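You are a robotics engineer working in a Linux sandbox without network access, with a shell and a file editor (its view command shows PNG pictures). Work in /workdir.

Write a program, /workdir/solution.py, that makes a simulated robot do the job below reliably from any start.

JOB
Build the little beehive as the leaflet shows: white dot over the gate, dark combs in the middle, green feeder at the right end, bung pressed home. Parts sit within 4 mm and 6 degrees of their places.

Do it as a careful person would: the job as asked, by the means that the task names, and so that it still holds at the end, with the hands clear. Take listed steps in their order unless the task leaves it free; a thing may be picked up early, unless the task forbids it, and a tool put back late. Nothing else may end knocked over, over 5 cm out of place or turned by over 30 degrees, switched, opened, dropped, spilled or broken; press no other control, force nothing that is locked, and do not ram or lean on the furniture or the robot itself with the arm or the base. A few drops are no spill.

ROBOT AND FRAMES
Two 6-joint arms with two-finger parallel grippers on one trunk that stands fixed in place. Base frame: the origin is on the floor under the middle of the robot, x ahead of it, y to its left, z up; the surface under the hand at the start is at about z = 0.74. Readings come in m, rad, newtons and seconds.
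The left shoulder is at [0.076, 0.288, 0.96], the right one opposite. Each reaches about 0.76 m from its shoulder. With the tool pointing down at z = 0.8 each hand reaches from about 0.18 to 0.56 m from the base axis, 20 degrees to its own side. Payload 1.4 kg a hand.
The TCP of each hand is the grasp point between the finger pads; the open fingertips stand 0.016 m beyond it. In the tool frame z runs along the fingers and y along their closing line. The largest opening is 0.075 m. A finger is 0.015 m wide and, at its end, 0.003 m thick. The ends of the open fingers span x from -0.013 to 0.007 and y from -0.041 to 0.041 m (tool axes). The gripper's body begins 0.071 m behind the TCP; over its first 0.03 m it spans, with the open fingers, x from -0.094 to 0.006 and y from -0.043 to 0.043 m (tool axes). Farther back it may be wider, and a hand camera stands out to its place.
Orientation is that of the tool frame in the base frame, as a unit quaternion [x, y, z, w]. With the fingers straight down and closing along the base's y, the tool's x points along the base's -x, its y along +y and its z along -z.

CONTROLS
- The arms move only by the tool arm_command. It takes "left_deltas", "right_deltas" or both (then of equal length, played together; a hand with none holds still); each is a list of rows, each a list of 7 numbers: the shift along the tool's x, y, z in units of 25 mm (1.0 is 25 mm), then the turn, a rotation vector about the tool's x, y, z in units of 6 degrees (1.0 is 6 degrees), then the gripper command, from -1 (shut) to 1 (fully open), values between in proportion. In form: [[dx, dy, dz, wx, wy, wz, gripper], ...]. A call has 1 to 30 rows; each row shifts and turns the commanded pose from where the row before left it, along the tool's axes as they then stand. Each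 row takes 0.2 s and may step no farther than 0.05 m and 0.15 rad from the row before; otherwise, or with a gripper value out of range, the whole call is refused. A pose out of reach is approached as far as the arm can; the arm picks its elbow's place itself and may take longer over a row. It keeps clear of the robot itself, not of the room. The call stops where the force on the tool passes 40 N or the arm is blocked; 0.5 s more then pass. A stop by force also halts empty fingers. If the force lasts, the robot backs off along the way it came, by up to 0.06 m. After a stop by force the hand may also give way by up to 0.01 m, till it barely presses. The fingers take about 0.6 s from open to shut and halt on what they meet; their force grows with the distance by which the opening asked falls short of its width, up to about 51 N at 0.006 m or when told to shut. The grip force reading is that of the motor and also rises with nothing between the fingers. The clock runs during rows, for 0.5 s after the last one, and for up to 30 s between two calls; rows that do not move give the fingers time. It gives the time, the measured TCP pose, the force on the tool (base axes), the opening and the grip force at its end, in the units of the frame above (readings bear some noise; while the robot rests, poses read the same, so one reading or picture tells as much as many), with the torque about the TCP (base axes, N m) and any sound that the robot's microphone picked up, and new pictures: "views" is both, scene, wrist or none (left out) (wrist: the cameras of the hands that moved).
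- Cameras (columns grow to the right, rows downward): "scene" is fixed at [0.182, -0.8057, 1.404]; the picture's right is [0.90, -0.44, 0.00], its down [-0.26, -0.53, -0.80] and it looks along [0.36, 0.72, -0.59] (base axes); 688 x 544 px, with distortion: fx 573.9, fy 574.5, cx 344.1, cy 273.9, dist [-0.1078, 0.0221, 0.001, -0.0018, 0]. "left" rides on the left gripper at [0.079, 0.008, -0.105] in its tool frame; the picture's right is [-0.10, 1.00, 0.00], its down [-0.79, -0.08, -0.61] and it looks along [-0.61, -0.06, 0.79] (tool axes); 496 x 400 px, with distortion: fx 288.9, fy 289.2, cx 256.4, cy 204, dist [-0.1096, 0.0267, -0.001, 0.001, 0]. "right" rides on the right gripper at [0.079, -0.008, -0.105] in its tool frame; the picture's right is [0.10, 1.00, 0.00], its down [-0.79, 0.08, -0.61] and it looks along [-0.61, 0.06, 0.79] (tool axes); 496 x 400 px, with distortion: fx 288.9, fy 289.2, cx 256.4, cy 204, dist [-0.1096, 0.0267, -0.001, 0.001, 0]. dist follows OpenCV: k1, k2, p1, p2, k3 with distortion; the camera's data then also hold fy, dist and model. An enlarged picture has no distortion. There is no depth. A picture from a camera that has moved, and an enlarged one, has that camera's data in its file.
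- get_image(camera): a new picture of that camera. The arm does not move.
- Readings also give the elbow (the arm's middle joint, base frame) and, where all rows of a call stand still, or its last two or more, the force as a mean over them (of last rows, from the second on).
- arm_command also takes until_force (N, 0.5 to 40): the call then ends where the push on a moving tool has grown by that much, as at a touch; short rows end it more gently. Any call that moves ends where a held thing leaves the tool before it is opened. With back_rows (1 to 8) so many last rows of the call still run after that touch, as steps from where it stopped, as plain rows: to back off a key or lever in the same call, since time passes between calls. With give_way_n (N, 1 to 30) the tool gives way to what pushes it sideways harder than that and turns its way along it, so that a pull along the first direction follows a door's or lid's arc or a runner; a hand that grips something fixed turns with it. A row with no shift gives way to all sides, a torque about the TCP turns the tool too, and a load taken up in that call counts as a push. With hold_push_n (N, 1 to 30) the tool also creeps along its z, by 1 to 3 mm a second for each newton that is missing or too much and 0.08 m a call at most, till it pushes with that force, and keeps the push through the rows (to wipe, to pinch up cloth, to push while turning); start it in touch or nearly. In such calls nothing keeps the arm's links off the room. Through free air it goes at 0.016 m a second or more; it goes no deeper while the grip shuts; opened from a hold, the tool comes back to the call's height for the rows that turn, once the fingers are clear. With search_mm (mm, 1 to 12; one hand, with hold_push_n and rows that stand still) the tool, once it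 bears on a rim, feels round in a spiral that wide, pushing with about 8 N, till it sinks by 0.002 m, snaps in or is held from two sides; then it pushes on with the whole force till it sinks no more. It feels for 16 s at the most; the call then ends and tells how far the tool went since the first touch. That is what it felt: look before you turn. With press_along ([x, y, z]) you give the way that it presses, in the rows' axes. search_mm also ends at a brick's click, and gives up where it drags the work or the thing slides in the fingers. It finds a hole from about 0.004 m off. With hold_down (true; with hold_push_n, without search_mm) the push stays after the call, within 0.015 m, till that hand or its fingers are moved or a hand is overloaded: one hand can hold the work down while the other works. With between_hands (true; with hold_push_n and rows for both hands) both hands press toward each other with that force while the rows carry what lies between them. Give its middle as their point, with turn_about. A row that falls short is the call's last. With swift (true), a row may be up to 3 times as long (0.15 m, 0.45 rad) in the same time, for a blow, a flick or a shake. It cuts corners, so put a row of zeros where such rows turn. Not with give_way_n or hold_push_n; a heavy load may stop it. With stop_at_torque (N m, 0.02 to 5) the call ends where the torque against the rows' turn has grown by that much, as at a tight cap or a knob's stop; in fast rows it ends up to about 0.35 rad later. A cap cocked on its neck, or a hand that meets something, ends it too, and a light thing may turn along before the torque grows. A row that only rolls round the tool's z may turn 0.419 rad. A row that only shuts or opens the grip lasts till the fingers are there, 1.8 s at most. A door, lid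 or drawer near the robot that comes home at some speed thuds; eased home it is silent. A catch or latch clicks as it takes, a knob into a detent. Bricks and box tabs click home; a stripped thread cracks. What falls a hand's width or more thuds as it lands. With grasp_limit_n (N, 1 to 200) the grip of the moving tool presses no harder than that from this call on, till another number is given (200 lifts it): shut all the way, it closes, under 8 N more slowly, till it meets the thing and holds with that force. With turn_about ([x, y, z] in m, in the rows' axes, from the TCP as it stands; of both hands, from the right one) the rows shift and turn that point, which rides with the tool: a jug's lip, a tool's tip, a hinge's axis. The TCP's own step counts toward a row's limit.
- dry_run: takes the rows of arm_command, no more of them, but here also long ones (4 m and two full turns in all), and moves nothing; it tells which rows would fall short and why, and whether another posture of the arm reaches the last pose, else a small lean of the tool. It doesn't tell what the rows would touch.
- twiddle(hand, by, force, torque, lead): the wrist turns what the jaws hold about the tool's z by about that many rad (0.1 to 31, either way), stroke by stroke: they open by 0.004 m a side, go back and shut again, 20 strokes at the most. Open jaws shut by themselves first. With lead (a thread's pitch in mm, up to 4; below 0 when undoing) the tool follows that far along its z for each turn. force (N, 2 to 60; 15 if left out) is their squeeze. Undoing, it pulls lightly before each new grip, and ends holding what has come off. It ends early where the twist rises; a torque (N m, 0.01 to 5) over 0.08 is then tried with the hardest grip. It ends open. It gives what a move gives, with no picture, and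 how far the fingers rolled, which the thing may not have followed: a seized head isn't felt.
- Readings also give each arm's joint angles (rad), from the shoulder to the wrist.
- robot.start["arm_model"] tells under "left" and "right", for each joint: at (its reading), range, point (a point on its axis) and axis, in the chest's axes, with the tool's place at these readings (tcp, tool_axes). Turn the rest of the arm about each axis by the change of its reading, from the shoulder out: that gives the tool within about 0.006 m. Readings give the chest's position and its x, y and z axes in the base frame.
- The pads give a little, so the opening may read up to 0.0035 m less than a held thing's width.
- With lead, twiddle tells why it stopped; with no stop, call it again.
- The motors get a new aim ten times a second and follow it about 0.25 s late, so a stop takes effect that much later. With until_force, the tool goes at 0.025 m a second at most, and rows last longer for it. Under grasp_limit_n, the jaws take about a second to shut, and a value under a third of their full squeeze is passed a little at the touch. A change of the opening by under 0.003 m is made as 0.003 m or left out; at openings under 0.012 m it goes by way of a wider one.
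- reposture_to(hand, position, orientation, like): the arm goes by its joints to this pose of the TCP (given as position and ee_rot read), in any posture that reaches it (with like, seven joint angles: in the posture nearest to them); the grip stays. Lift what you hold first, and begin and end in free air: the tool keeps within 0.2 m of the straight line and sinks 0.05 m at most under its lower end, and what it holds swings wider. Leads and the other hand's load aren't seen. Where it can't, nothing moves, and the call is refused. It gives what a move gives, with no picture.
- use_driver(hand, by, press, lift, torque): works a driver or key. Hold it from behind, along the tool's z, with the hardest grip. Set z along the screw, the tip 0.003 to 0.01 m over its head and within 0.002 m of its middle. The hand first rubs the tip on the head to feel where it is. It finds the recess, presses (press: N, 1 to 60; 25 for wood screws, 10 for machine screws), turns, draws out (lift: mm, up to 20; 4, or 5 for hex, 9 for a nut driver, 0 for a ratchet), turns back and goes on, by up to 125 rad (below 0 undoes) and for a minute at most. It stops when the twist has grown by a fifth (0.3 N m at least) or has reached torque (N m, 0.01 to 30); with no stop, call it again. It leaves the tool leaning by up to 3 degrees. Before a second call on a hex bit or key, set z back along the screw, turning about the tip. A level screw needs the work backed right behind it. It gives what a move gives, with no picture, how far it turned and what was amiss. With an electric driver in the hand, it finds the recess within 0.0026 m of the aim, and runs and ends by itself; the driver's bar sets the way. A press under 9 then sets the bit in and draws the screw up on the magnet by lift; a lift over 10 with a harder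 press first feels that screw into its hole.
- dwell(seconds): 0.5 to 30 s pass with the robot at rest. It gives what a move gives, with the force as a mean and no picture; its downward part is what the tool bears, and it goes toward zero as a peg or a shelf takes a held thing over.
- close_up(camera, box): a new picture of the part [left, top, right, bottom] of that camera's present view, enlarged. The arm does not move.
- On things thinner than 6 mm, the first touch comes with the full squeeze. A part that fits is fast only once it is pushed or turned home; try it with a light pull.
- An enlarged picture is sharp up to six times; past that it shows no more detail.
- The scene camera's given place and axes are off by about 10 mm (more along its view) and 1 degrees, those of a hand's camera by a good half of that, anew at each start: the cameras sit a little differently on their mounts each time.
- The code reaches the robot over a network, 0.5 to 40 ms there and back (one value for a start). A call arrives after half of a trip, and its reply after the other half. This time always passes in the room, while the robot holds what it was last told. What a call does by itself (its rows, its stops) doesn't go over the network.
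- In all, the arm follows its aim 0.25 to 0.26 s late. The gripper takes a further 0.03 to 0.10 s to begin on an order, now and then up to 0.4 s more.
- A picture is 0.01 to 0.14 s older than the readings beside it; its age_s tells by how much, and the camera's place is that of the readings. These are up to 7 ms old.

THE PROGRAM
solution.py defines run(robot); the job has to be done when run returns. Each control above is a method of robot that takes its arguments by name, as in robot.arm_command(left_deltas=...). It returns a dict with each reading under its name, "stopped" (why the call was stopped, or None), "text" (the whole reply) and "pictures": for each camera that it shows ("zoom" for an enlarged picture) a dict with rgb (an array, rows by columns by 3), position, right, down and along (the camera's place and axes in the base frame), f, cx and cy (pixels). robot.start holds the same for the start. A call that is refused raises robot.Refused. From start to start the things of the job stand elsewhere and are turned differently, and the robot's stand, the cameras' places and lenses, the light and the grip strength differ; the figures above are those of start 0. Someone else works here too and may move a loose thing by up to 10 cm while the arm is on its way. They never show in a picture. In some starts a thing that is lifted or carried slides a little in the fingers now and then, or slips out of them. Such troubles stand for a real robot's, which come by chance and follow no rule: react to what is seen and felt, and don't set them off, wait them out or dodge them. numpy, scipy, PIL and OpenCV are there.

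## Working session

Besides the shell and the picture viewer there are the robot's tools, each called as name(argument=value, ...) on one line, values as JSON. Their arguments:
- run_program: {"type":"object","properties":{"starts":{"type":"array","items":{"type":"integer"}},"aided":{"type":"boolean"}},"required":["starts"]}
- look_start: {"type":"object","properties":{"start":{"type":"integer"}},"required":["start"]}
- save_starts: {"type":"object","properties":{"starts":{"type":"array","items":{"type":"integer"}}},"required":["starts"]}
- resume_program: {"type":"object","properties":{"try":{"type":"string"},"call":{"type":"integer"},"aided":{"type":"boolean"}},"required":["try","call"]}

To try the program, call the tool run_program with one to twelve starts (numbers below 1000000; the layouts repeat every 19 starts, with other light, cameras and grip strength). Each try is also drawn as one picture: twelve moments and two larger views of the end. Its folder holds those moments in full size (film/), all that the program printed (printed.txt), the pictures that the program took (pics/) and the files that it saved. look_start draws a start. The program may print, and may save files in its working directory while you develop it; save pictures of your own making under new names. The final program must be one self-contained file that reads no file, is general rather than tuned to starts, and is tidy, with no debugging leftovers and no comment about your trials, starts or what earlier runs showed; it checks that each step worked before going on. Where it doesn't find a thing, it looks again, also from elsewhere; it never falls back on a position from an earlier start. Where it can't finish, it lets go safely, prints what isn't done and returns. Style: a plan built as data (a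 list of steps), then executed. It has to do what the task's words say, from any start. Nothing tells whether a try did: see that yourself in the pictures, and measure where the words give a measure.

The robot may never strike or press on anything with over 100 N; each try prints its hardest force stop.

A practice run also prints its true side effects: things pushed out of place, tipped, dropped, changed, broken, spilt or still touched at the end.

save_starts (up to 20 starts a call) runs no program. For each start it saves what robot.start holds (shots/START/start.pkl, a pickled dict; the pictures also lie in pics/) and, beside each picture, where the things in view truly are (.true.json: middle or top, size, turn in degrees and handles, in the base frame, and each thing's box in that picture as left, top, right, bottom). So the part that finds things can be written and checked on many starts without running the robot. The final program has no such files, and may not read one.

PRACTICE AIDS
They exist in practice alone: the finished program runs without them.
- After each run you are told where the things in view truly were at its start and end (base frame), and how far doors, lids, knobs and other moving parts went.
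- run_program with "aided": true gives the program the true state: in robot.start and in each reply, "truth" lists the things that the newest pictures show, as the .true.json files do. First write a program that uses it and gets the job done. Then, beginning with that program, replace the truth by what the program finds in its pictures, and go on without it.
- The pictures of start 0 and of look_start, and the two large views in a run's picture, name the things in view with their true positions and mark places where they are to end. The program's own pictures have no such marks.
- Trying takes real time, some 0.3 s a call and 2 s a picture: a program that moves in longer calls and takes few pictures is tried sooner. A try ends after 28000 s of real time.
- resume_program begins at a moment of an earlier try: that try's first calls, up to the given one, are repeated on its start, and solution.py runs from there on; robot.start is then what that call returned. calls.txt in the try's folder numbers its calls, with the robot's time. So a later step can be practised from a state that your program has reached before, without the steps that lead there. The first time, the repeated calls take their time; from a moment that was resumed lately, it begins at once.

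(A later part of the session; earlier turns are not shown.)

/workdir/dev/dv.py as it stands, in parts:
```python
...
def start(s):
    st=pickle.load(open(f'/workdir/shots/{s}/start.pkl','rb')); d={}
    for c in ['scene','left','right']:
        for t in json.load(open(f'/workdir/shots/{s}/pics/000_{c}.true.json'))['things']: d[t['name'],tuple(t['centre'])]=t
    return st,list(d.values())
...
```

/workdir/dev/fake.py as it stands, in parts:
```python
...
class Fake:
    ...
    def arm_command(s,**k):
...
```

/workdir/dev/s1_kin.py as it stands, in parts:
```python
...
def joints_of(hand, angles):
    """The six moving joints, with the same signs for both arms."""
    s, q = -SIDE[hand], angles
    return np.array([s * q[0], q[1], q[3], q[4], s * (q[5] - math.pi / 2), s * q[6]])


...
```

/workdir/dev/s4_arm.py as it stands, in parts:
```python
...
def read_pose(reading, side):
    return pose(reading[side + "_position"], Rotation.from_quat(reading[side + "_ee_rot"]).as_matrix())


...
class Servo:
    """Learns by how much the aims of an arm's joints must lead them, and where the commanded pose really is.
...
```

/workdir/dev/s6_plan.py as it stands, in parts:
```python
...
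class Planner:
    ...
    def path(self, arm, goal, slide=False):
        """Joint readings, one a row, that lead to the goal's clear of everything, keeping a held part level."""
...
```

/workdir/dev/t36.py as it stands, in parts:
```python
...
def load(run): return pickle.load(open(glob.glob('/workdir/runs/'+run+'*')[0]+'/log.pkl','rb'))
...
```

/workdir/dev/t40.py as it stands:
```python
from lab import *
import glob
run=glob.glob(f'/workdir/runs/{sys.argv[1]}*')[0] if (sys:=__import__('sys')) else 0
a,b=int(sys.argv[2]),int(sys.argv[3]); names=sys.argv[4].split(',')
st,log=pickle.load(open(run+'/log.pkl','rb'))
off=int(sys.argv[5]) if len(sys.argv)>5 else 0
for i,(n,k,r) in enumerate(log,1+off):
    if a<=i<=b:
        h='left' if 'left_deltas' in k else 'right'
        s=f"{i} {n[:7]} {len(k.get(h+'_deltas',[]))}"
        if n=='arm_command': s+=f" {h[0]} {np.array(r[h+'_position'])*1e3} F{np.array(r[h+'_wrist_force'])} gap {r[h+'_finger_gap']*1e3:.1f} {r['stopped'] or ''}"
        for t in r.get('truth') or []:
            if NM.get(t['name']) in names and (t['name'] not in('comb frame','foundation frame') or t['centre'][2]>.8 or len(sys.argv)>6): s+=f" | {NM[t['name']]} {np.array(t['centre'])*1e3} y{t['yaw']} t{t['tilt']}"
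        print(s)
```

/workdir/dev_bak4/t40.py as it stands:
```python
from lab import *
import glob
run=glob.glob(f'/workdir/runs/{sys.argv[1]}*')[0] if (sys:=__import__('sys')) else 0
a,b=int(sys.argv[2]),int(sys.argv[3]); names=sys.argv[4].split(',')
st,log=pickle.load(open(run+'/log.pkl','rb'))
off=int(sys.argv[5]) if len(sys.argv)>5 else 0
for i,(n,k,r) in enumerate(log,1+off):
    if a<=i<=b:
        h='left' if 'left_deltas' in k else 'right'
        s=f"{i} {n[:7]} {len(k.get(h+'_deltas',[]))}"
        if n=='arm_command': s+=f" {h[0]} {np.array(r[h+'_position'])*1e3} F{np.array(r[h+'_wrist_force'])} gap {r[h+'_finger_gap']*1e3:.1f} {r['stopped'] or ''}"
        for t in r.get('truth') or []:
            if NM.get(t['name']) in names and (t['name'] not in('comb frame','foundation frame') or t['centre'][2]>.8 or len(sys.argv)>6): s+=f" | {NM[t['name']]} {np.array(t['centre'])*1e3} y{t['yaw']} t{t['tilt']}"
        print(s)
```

```bash
cd /workdir/dev; cat > ex9.py <<'E'
from lab import *
def run(robot):
    h='right'; sv=Servo(h,joints_of(h,robot.start[h+'_joint angles'])); sv.command=read_pose(robot.start,h); out=[]
    def send(aims,tag):
        rows=[[*(d[:3]/.025),*(d[3:]/math.radians(6)),1] for a in aims for d in sv.rows(np.array(a))]
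        for k in range(0,len(rows),30): r=robot.arm_command(right_deltas=np.array(rows[k:k+30]).tolist())
        q=joints_of(h,r[h+'_joint angles']); out.append((tag,np.array(aims[-1]),q,r['time_s'],r['stopped'],len(rows)))
        return q
    q0=joints_of(h,robot.start[h+'_joint angles'])
    base=np.array([.3,.8,.69,.5,.3,.3]); S=np.array([0,-.49,1,-.51,0,0])
    send(list(np.linspace(q0,base+.3*S,25)),'go')
    for u in list(np.arange(.3,-.4,-.03))+list(np.arange(-.39,.3,.03)): send([base+u*S]*2,'sweep')
    for b in (0,-.12,.4):
        send(list(np.linspace(base+.3*S,base+b*S,6)),'to')
        for d in ([0,0,.06,0,0,0],[0,0,.14,-.03,0,0],[0,0,-.06,0,0,0],[0,.05,0,0,0,0],[0,-.05,0,0,0,0],[0,0,0,.06,0,0],[0,0,0,-.06,0,0]):
            a=base+b*S; d=np.array(d)
            send([a+d/2,a+d,a+d,a+d,a],f'pulse {d[1:4]*1e3}')
            send([a,a,a],'  hold')
            send([a+d/2,a+d,a+d,a+d],'  out'); send([a],'  back')
    pickle.dump(out,open('out.pkl','wb'))
E
cat > ../solution.py <<'E'
import sys; sys.path.insert(0,'/workdir/dev')
from ex9 import run
E
```

```text
(no output)
```

run_program(starts=[57], aided=true)

```text
start 57: the program ran to its end; ended at 158 s after 135 calls; force stops 0; side effects: none; picture: runs/022_start57/film.png
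truly, at the start (base frame, m): hive floor middle [0.608, 0.014, 0.758], turned -86.0 degrees; entrance gate middle [0.429, 0.048, 0.765], turned -120.0 degrees; hive box middle [0.709, 0.323, 0.795], turned -7.0 degrees; foundation frame middle [0.411, -0.193, 0.797], turned -92.0 degrees; foundation frame middle [0.407, -0.316, 0.797], turned -92.0 degrees; comb frame middle [0.409, -0.234, 0.797], turned -92.0 degrees; comb frame middle [0.404, -0.398, 0.797], turned -92.0 degrees; foundation frame middle [0.405, -0.357, 0.797], turned -92.0 degrees; frame feeder middle [0.408, -0.275, 0.797], turned -92.0 degrees; crown board middle [0.431, 0.3, 0.752], turned -94.0 degrees; hive roof middle [0.608, -0.347, 0.785], turned -82.0 degrees; cork bung middle [0.41, -0.062, 0.755], turned -102.0 degrees; frame rack middle [0.407, -0.295, 0.789], turned -92.0 degrees; gate block middle [0.429, 0.048, 0.748], turned -120.0 degrees
truly, at the end (base frame, m): hive floor middle [0.608, 0.014, 0.758], turned -86.0 degrees; entrance gate middle [0.429, 0.048, 0.765], turned -120.0 degrees; hive box middle [0.709, 0.323, 0.795], turned -7.0 degrees; foundation frame middle [0.411, -0.193, 0.797], turned -92.0 degrees; foundation frame middle [0.407, -0.316, 0.797], turned -92.0 degrees; comb frame middle [0.409, -0.234, 0.797], turned -92.0 degrees; comb frame middle [0.404, -0.398, 0.797], turned -92.0 degrees; foundation frame middle [0.405, -0.357, 0.797], turned -92.0 degrees; frame feeder middle [0.408, -0.275, 0.797], turned -92.0 degrees; crown board middle [0.431, 0.3, 0.752], turned -94.0 degrees; hive roof middle [0.608, -0.347, 0.785], turned -82.0 degrees; cork bung middle [0.41, -0.062, 0.755], turned -102.0 degrees; gate block middle [0.429, 0.048, 0.748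], turned -120.0 degrees; leaflet middle [0.885, -0.027, 0.873], turned -85.0 degrees; frame rack middle [0.407, -0.295, 0.789], turned -92.0 degrees
```

```bash
cd /workdir/runs/022*; python3 - <<'E'
import pickle,numpy as np
t0=0
for tag,a,q,t,s,n in pickle.load(open('out.pkl','rb')):
    print(tag,int(a[2]*1e3-240),np.round((a-q)[1:4]*1e3).astype(int),f'{t-t0-.2*n:.1f}' if t-t0-.2*n>.65 else '',s or '',end=' | ' if tag[0] in 's ' else '\n'); t0=t
E
```

```text
go 750 [ 25 -24 -20]  
sweep 750 [ 25 -24  -6]   | sweep 720 [ 27 -31   8]   | sweep 689 [ 28 -32  24]   | sweep 660 [ 30 -34  26]   | sweep 630 [ 28 -34  28]   | sweep 600 [ 28 -34  27]   | sweep 570 [ 31 -36  29]   | sweep 540 [ 35 -46  33]   | sweep 510 [ 36 -49  36]   | sweep 480 [ 31 -37  29]   | sweep 450 [ 32 -41  31]   | sweep 420 [ 35 -42  30]   | sweep 390 [ 33 -40  30]   | sweep 360 [ 39 -51  35]   | sweep 330 [ 33 -39  30]   | sweep 300 [ 39 -50  33]   | sweep 270 [ 45 -64  40]   | sweep 240 [ 39 -52  38]   | sweep 210 [ 49 -67  41]   | sweep 180 [ 54 -81  50]   | sweep 150 [ 48 -66  44]   | sweep 120 [ 56 -82  50]   | sweep 90 [  68 -112   66]   | sweep 60 [  82 -136   78]   | sweep 59 [  78 -131   76]   | sweep 89 [ 63 -99  61]   | sweep 120 [ 53 -76  48]   | sweep 150 [ 36 -46  33]   | sweep 180 [ 30 -41  25]   | sweep 210 [ 23 -54  20]   | sweep 240 [  9 -51  15]   | sweep 270 [ -6 -21   0]   | sweep 300 [-14 -25   5] 0.7  | sweep 330 [-15 -25   6]   | sweep 360 [-20 -14   0]   | sweep 390 [-26  -5  -3]   | sweep 420 [-23  -8  -2]   | sweep 450 [-26  -5  -4]   | sweep 480 [-28   3  -9]   | sweep 510 [-25   3 -11]   | sweep 540 [-28   3 -10]   | sweep 570 [-22  -7  -4]   | sweep 600 [-23  -6  -5]   | sweep 630 [-21  -4  -6]   | sweep 660 [-27   1  -8]   | sweep 690 [-23  -2  -6]   | sweep 720 [-25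   4 -10]   | to 450 [ 32 -41  34]  
pulse [ 0. 60.  0.] 450 [ 20 -24  13]  
  hold 450 [ 20 -24  13]   |   out 510 [ 25 -25  18]   |   back 450 [ 22 -43  11]   | pulse [  0. 140. -30.] 450 [ 18 -12  10] 0.8 
  hold 450 [18 -6  3]   |   out 590 [ 25 -20  -1]   |   back 450 [ 18 -13  11]   | pulse [  0. -60.   0.] 450 [16 25  1]  
  hold 450 [16 23  1]   |   out 389 [ 13 -19  -4]   |   back 450 [16 -6  1] 0.7  | pulse [50.  0.  0.] 450 [-26  -6   1]  
  hold 450 [-24  -6   1]   |   out 450 [23 -5  1]   |   back 450 [-24  -8   1]   | pulse [-50.   0.   0.] 450 [13  1 -1]  
  hold 450 [ 9  2 -1]   |   out 450 [-35  11  -3]   |   back 450 [13  8 -4]   | pulse [ 0.  0. 60.] 450 [ 13   2 -20]  
  hold 450 [ 11   2 -17]   |   out 450 [13  1 26]   |   back 450 [ 11   2 -22]   | pulse [  0.   0. -60.] 450 [13 -5 25] 0.7 
  hold 450 [13 -5 22]   |   out 450 [13 -6 -9]   |   back 450 [13 -8 31]   | to 330 [ 46 -71  44]  
pulse [ 0. 60.  0.] 330 [ 26 -69  20]  
  hold 330 [ 26 -65  20]   |   out 389 [ 28 -11  20]   |   back 330 [ 25 -50  16]   | pulse [  0. 140. -30.] 330 [ 19 -34  16]  
  hold 330 [ 19 -23  16]   |   out 470 [21  0 -8]   |   back 330 [ 18 -50  18]   | pulse [  0. -60.   0.] 330 [13 20  9]  
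  hold 330 [13 15  9]   |   out 270 [ 9  4 -4]   |   back 330 [11 20  1]   | pulse [50.  0.  0.] 330 [-10 -25   9] 0.7 
  hold 330 [ -8 -27   9]   |   out 330 [ 29 -36  16]   |   back 330 [-21 -25  15]   | pulse [-50.   0.   0.] 330 [16 -1  4]  
  hold 330 [16 -1  4]   |   out 330 [-27  -6   8]   |   back 330 [ 25 -48  16]   | pulse [ 0.  0. 60.] 330 [ 19 -22 -20]  
  hold 330 [ 19 -22 -15]   |   out 330 [ 19 -11  22]   |   back 330 [ 21 -15 -13]   | pulse [  0.   0. -60.] 330 [ 19 -15  29] 0.7 
  hold 330 [ 19 -16  29]   |   out 330 [ 21 -32   4]   |   back 330 [ 19 -30  34]   | to 849 [-31  17 -20] 0.7 
pulse [ 0. 60.  0.] 849 [-24 -27  -4] 0.7 
  hold 849 [-23 -27  -4]   |   out 910 [-19  -4  -2]   |   back 849 [-17 -36  -2]   | pulse [  0. 140. -30.] 849 [-10 -11  20]  
  hold 849 [-10 -11  20]   |   out 990 [-10  24 -10]   |   back 849 [-12  11  10]   | pulse [  0. -60.   0.] 849 [-10  -1   1]  
  hold 849 [-10  -1   1]   |   out 789 [-10 -21  -1]   |   back 849 [-10  27  -1]   | pulse [50.  0.  0.] 849 [-28  11  -1]  
  hold 849 [-28  11  -1]   |   out 849 [19 11 -1]   |   back 849 [-26  10  -1]   | pulse [-50.   0.   0.] 849 [23  6 -1]  
  hold 849 [18  6 -1]   |   out 849 [-29   3   1]   |   back 849 [12  6 -1] 0.7  | pulse [ 0.  0. 60.] 849 [ 12   6 -32]  
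  hold 849 [ 12   6 -29]   |   out 849 [12  6  9]   |   back 849 [ 12   6 -30]   | pulse [  0.   0. -60.] 849 [12  6 18] 0.7 
  hold 849 [12  6 13]   |   out 849 [ 12   4 -15]   |   back 849 [12  6 25]   | 
```

```bash
cd /workdir/dev; awk '{n=substr($1,2)+0; if(n>=268 && n<=334) print}' ../runs/021_start73/log.txt | cut -c1-210; python3 t40.py 021_start73 268 334 comb | grep -v "get_ima\|close_up" | sed 's/| comb \[68[0-9]. *2[0-9]. *81[0-9].\] y[-0-9.]* t[0-9]*//' | cut -c1-170
```

```text
[268 510s 564] at grasp [ 0.3  1.   0.8 -0.   0.2  0.1]
[269 511s 565] gap 0.017
[272 514s 570]   o106 com:0.7/258/0.4 box:0.6/118/0.4 
[272 514s 570] best of comb [7.] [-0.  0. -0.  0.  0. -0.]
[272 514s 570] best of comb [7.] [ 0.   0.1 -0.1  0.1  0.1 -0. ]
[276 524s 582]   o108 com:0.2/72/0.3 BAD comb
[276 524s 583]   o110  
[276 524s 583] best of comb [3.2] [ 0.  0. -0.  0.  0. -0.]
[276 524s 583] best of comb [3.5 2.7 2.3 3.3 1.6 4.2 1.7] [-1.4 61.2 24.5 45.5  1.1 -2.2]
[276 524s 584]   o112 com:0.5/42/0.4 
[276 524s 584] MISHAP out of reach
[276 524s 584] ROUTE comb (752,9,906,115) >(447,16,740,176)r70[0 0]>(704,-8,769,117) 14.0
[280 537s 597]   o114 com:0.3/167/0.4 BAD comb
[280 537s 597]   o116  
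[280 537s 597] best of comb [3.7] [ 0.   0.1 -0.1  0.1 -0.  -0. ]
[280 537s 598] best of comb [3.7 5.  3.3 4.3 4.7 4.3 4.7] [ 3.3 52.1 13.2 37.1 -2.1  0.8]
[280 537s 598]   o118 com:0.5/162/0.4 comb[-0.5 -2.8 -0.7 -1.1 -0.5 -1.1] 
[290 551s 612]   o120 com:0.4/197/0.3 righ[-1.2  3.4  1.1 -0.1  0.2 -0. ] comb[-3.7 -3.2  0.1  0.  -0.1  2. ] 
[290 551s 612] best of comb [3.5] [-0.1 -0.   0.   0.  -0.   0. ]
[290 551s 612] best of comb [4.8] [  0.6 -18.7  -0.1   0.    0.   -0.5]
[290 551s 612]   o122 com:0.5/165/0.4 
[290 551s 612] ROUTE comb (453,42,740,177) r62[ 0 14]>(703,-9,770,117) 4.7
[293 556s 618]   o124 com:0.3/73/0.3 BAD comb
[293 556s 618]   o126  
[293 556s 618]   o128 com:0.4/70/0.4 comb[-4.9 -5.2  1.1  0.  -0.  -3.1] 
[300 568s 629] at grasp [-13.3  -2.1 -30.6  -1.3   3.5   1.8]
[300 568s 629] MISHAP the fingers did not get to the comb
[301 570s 631] ROUTE comb (459,47,741,174) r70[ 0 28]>(703,-9,770,117) 4.8
[304 574s 636]   o130 com:0.2/87/0.2 BAD comb
[304 574s 636]   o132  
[304 574s 637]   o134 com:0.5/88/0.4 comb[ 4.4 14.9 -0.   0.  -0.   1.9] 
[306 578s 640] at grasp [ 0.2 -0.8  0.  -0.1  0.1  0. ]
[307 580s 642] gap 0.0194
[310 583s 647]   o136 com:0.4/203/0.4 comb[ 0.  -3.2 -0.2 -1.4  0.2  1. ] 
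[310 583s 647] best of comb [4.6] [-0. -0.  0. -0. -0. -0.]
[310 583s 647] best of comb [4.5] [  0.6  -6.1   8.7 -10.3  -0.6   0.1]
[314 592s 660]   o138 com:0.3/97/0.3 righ[ 1.7 -0.5  1.   0.2  0.  -0.1] BAD comb
[314 592s 661]   o140  righ[ 1.6 -0.8  0.9  0.2  0.  -0.1] 
[314 592s 661] best of comb [1.9] [-0.  -0.1 -0.  -0.   0.  -0. ]
[314 592s 661] best of comb [2.4 2.9 2.2 2.6 2.6 2.5 1.8] [ 1.5 52.6  0.1 33.9 -0.1  0.4]
[314 592s 662]   o142 com:0.1/10/0.3 com:0.3/94/0.3 BAD comb
[314 592s 662]   o144 com:0.0/10/0.3 
[314 592s 662] MISHAP the comb is not where it was
[314 592s 662] ROUTE comb (706,-10,893,117) >(703,-9,770,117) 1.8
[317 595s 669]   o146 com:0.3/101/0.3 comb[ 1.6  2.9 -0.7 -0.5  0.1  1.9] BAD comb
[317 595s 669]   o148  
[317 595s 669] best of comb [2.2] [ 0.  0. -0.  0. -0. -0.]
[317 595s 670] best of comb [3.3 3.4 2.4 2.5 2.9 2.3 1.9] [ 2.3 53.7 -1.1 34.8 -0.7  0.9]
[317 595s 670]   o150 com:0.1/10/0.3 com:0.3/98/0.2 BAD comb
[317 595s 671]   o152 com:0.1/10/0.3 
[317 595s 671] MISHAP the comb is not where it was
[317 595s 671] ROUTE comb (706,-8,887,117) >(703,-9,770,117) 1.8
[320 599s 677]   o154 com:0.3/84/0.3 comb[ 3.9 -7.3  2.8 -3.7 -0.4  2.2] BAD comb
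[320 599s 677]   o156  
[320 599s 677] best of comb [2.3] [-0. -0. -0. -0.  0. -0.]
[320 599s 678] best of comb [3.3 3.6 2.4 2.5 3.  2.2 1.9] [ 4.6 63.7  7.9 39.5 -2.1 -0.5]
[320 599s 678]   o158 com:0.3/80/0.3 comb[-1.5 -0.7 -2.6  0.5  1.3  0.2] BAD comb
[320 599s 679]   o160  
[320 599s 679] MISHAP the comb is not where it was
[320 599s 679] ROUTE comb (702,-9,884,117) >(444,146,740,-175)r70[ 0 14]>(703,-9,770,117) 15.1
[324 612s 696]   o162 com:0.5/201/0.5 cro:0.7/124/0.3 righ[-0.5 -2.1 -0.3  0.3 -0.  -0. ] comb[-1.2 -3.7  3.7 -5.  -0.3 -1.9] 
[333 623s 707]   o164 com:0.3/75/0.4 cro:0.5/56/0.3 righ[ 2.5  0.2  1.2 -0.1  0.2  0.2] comb[-1.4  1.3  1.3 -0.   0.  -0.6] BAD comb
[333 623s 707]   o166 cro:0.5/55/0.3 righ[ 2.1  0.4  0.4 -0.1  0.3  0.2] 
[333 623s 708]   o168 com:0.3/78/0.4 cro:0.5/56/0.3 comb[-1.4  2.3  2.2  0.   0.  -0.3] BAD comb
[333 623s 708]   o170 cro:0.5/55/0.3 
[333 623s 708] MISHAP the comb is not where it was
268 arm_com 6 r [ 525.8 -181.5  852. ] F[0.7 0.3 1.5] gap 31.0  
269 arm_com 3 r [ 525.8 -181.1  852.2] F[0.8 1.  1.8] gap 17.0  
270 arm_com 12 r [ 525.5 -182.2  961.9] F[ 0.2 -0.1 -3. ] gap 17.0  | comb [ 527. -185.  906.] y-98.0 t1 
272 close_u 0 | comb [ 527. -185.  906.] y-98.0 t1 
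273 arm_com 30 r [ 688.2  -15.  1003.9] F[-7.8 -3.1 -2. ] gap 17.0  | comb [692. -19. 946.] y-67.0 t1 
274 arm_com 3 r [696.3  -7.3 990.8] F[-8.  -3.1 -1.9] gap 17.0  | comb [699.  -9. 933.] y-64.0 t1 
276 close_u 0 | comb [699.  -9. 933.] y-64.0 t1 
277 arm_com 30 r [513.9  -6.8 943.6] F[ 5.9  3.4 -0.2] gap 17.0  | comb [508. -34. 897.] y-19.0 t33 
278 arm_com 12 r [443.   27.1 860.8] F[ 0.  -0.5  1.7] gap 17.0  | comb [443.  -7. 819.] y-5.0 t37 
280 close_u 0 | comb [443.  -7. 819.] y-5.0 t37 
281 arm_com 5 r [423.5  37.  852.4] F[ 0.2  0.8 -0.5] gap 17.0  | comb [426.   0. 813.] y0.0 t43 
282 arm_com 5 r [426.3  33.7 850.1] F[-0.6 -0.6  1.1] gap 17.0  | comb [429.  -5. 813.] y0.0 t47 
283 arm_com 5 r [433.1  26.6 847.5] F[-1.1 -0.9  1.4] gap 17.0  | comb [437. -15. 814.] y-1.0 t51 
284 arm_com 5 r [432.5  29.2 846.4] F[-1.  -0.7  1.6] gap 17.0  | comb [436. -13. 813.] y-1.0 t52 
285 arm_com 7 r [435.2  33.7 841.9] F[-6.1 -2.8  9.4] gap 17.0  | comb [438.  -9. 813.] y-2.0 t55 
286 arm_com 4 r [435.9  33.6 844. ] F[-3.9 -1.8  0.8] gap 17.0  | comb [438.  -9. 813.] y-2.0 t56 
287 arm_com 3 r [435.8  33.7 844.1] F[-2.2 -1.4 -0.1] gap 37.0  | comb [445.  36. 801.] y3.0 t83 
288 arm_com 6 r [433.9  31.3 883.5] F[ 0.8  0.9 -1.5] gap 37.0  | comb [446.  36. 801.] y3.0 t83 
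290 close_u 0 | comb [446.  36. 801.] y3.0 t83 
291 arm_com 17 r [448.2  28.6 875.2] F[0.6 0.3 2.3] gap 31.0  | comb [445.  38. 801.] y3.0 t83 
293 close_u 0 | comb [445.  38. 801.] y3.0 t83 
294 arm_com 5 r [451.6  33.7 880.3] F[ 1.8  0.8 -0.2] gap 31.0  | comb [445.  38. 801.] y3.0 t83 
295 arm_com 6 r [463.8  38.9 873.4] F[-2.4 -3.2 13.7] gap 31.0  | comb [445.  38. 801.] y3.0 t83 
296 arm_com 5 r [464.8  38.9 873.4] F[-3.6 -2.  11.5] gap 31.0  | comb [445.  38. 801.] y3.0 t83 
297 arm_com 5 r [465.   38.5 873.3] F[-5.8 -1.3 10.6] gap 31.0  | comb [445.  38. 801.] y3.0 t83 
298 arm_com 5 r [464.6  38.9 873.1] F[-3.8 -1.4 12. ] gap 31.0  | comb [445.  38. 801.] y3.0 t83 
299 arm_com 5 r [465.2  37.8 873.4] F[-3.1 -1.4 12.7] gap 31.0  | comb [445.  38. 801.] y3.0 t83 
300 arm_com 5 r [463.6  38.8 873.5] F[-4.1 -2.4 11.7] gap 31.0  | comb [445.  38. 801.] y3.0 t83 
301 arm_com 7 r [462.8  37.3 916.3] F[-0.1  0.3 -3.2] gap 31.0  | comb [445.  38. 801.] y3.0 t83 
302 arm_com 17 r [445.8  23.  880.3] F[-4.2 -0.8  1. ] gap 31.0  | comb [445.  38. 801.] y3.0 t83 
304 close_u 0 | comb [445.  38. 801.] y3.0 t83 
305 arm_com 5 r [443.3   8.1 880.5] F[-0.4 -0.1 -0.8] gap 31.0  | comb [445.  38. 801.] y3.0 t83 
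306 arm_com 6 r [444.1   8.9 841.8] F[-3.4 -1.6  3.1] gap 31.0  | comb [445.  38. 801.] y3.0 t83 
307 arm_com 3 r [445.7   9.5 842. ] F[-3.9 -0.4  1.9] gap 19.4  | comb [449.  38. 801.] y-2.0 t83 
308 arm_com 12 r [444.6   8.2 952.3] F[-0.5  1.  -3.2] gap 19.4  | comb [447.  37. 909.] y-2.0 t83 
310 close_u 0 | comb [447.  37. 909.] y-2.0 t83 
311 arm_com 30 r [ 671.7  -16.2 1001.9] F[ 3.8  2.  -0.9] gap 19.4  | comb [701.  -7. 953.] y-62.0 t83 
312 arm_com 1 r [ 672.2  -17.1 1002.2] F[ 5.3  1.8 -0.5] gap 19.4  | comb [701.  -8. 953.] y-63.0 t83 
314 close_u 0 | comb [701.  -8. 953.] y-63.0 t83 
315 arm_com 3 r [672.  -15.6 994.8] F[-0.1 -0.5  2. ] gap 19.4  | comb [701.  -7. 948.] y-63.0 t84 
317 close_u 0 | comb [701.  -7. 948.] y-63.0 t84 
318 arm_com 3 r [669.7 -15.6 992.8] F[ 0.1  0.1 -2.1] gap 19.4  | comb [699.  -7. 944.] y-62.0 t84 
320 close_u 0 | comb [699.  -7. 944.] y-62.0 t84 
321 arm_com 30 r [498.6 105.6 898.6] F[ 1.6 -0.1  0.3] gap 19.4  | comb [508. 129. 853.] y-10.0 t84 
322 arm_com 8 r [438.1 121.5 869. ] F[ 0.3 -0.8  0.8] gap 19.4  | comb [440. 146. 825.] y6.0 t84 
324 close_u 0 | comb [440. 146. 825.] y6.0 t84 
325 arm_com 5 r [433.3 122.8 861.9] F[-0.4 -0.3 -0.3] gap 19.4  | comb [435. 146. 816.] y6.0 t86 
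326 arm_com 5 r [432.7 124.  859.8] F[-2.  -1.  -1.3] gap 19.4  | comb [434. 146. 814.] y6.0 t87 
327 arm_com 5 r [432.2 124.9 861.3] F[ 0.9  1.2 -0.8] gap 19.4  | comb [434. 147. 814.] y6.0 t88 
328 arm_com 6 r [435.3 132.  849.6] F[-4.4 -3.7  2. ] gap 19.4  | comb [437. 154. 804.] y8.0 t87 
329 arm_com 3 r [435.8 131.9 850.4] F[-1.1 -1.  -0.2] gap 19.4  | comb [437. 154. 804.] y8.0 t87 
330 arm_com 3 r [435.8 132.  850.4] F[-1.  -1.4 -0.7] gap 39.4  | comb [440. 145. 801.] y8.0 t83 
331 arm_com 6 r [434.8 130.5 891.7] F[-1.1  0.5 -2. ] gap 39.4  | comb [440. 145. 801.] y8.0 t83 
333 close_u 0 | comb [440. 145. 801.] y8.0 t83 
334 arm_com 30 r [ 514.3 -174.8  918.1] F[ 4.5  0.9 -0.5] gap 39.4  | comb [440. 145. 801.] y8.0 t83 
```

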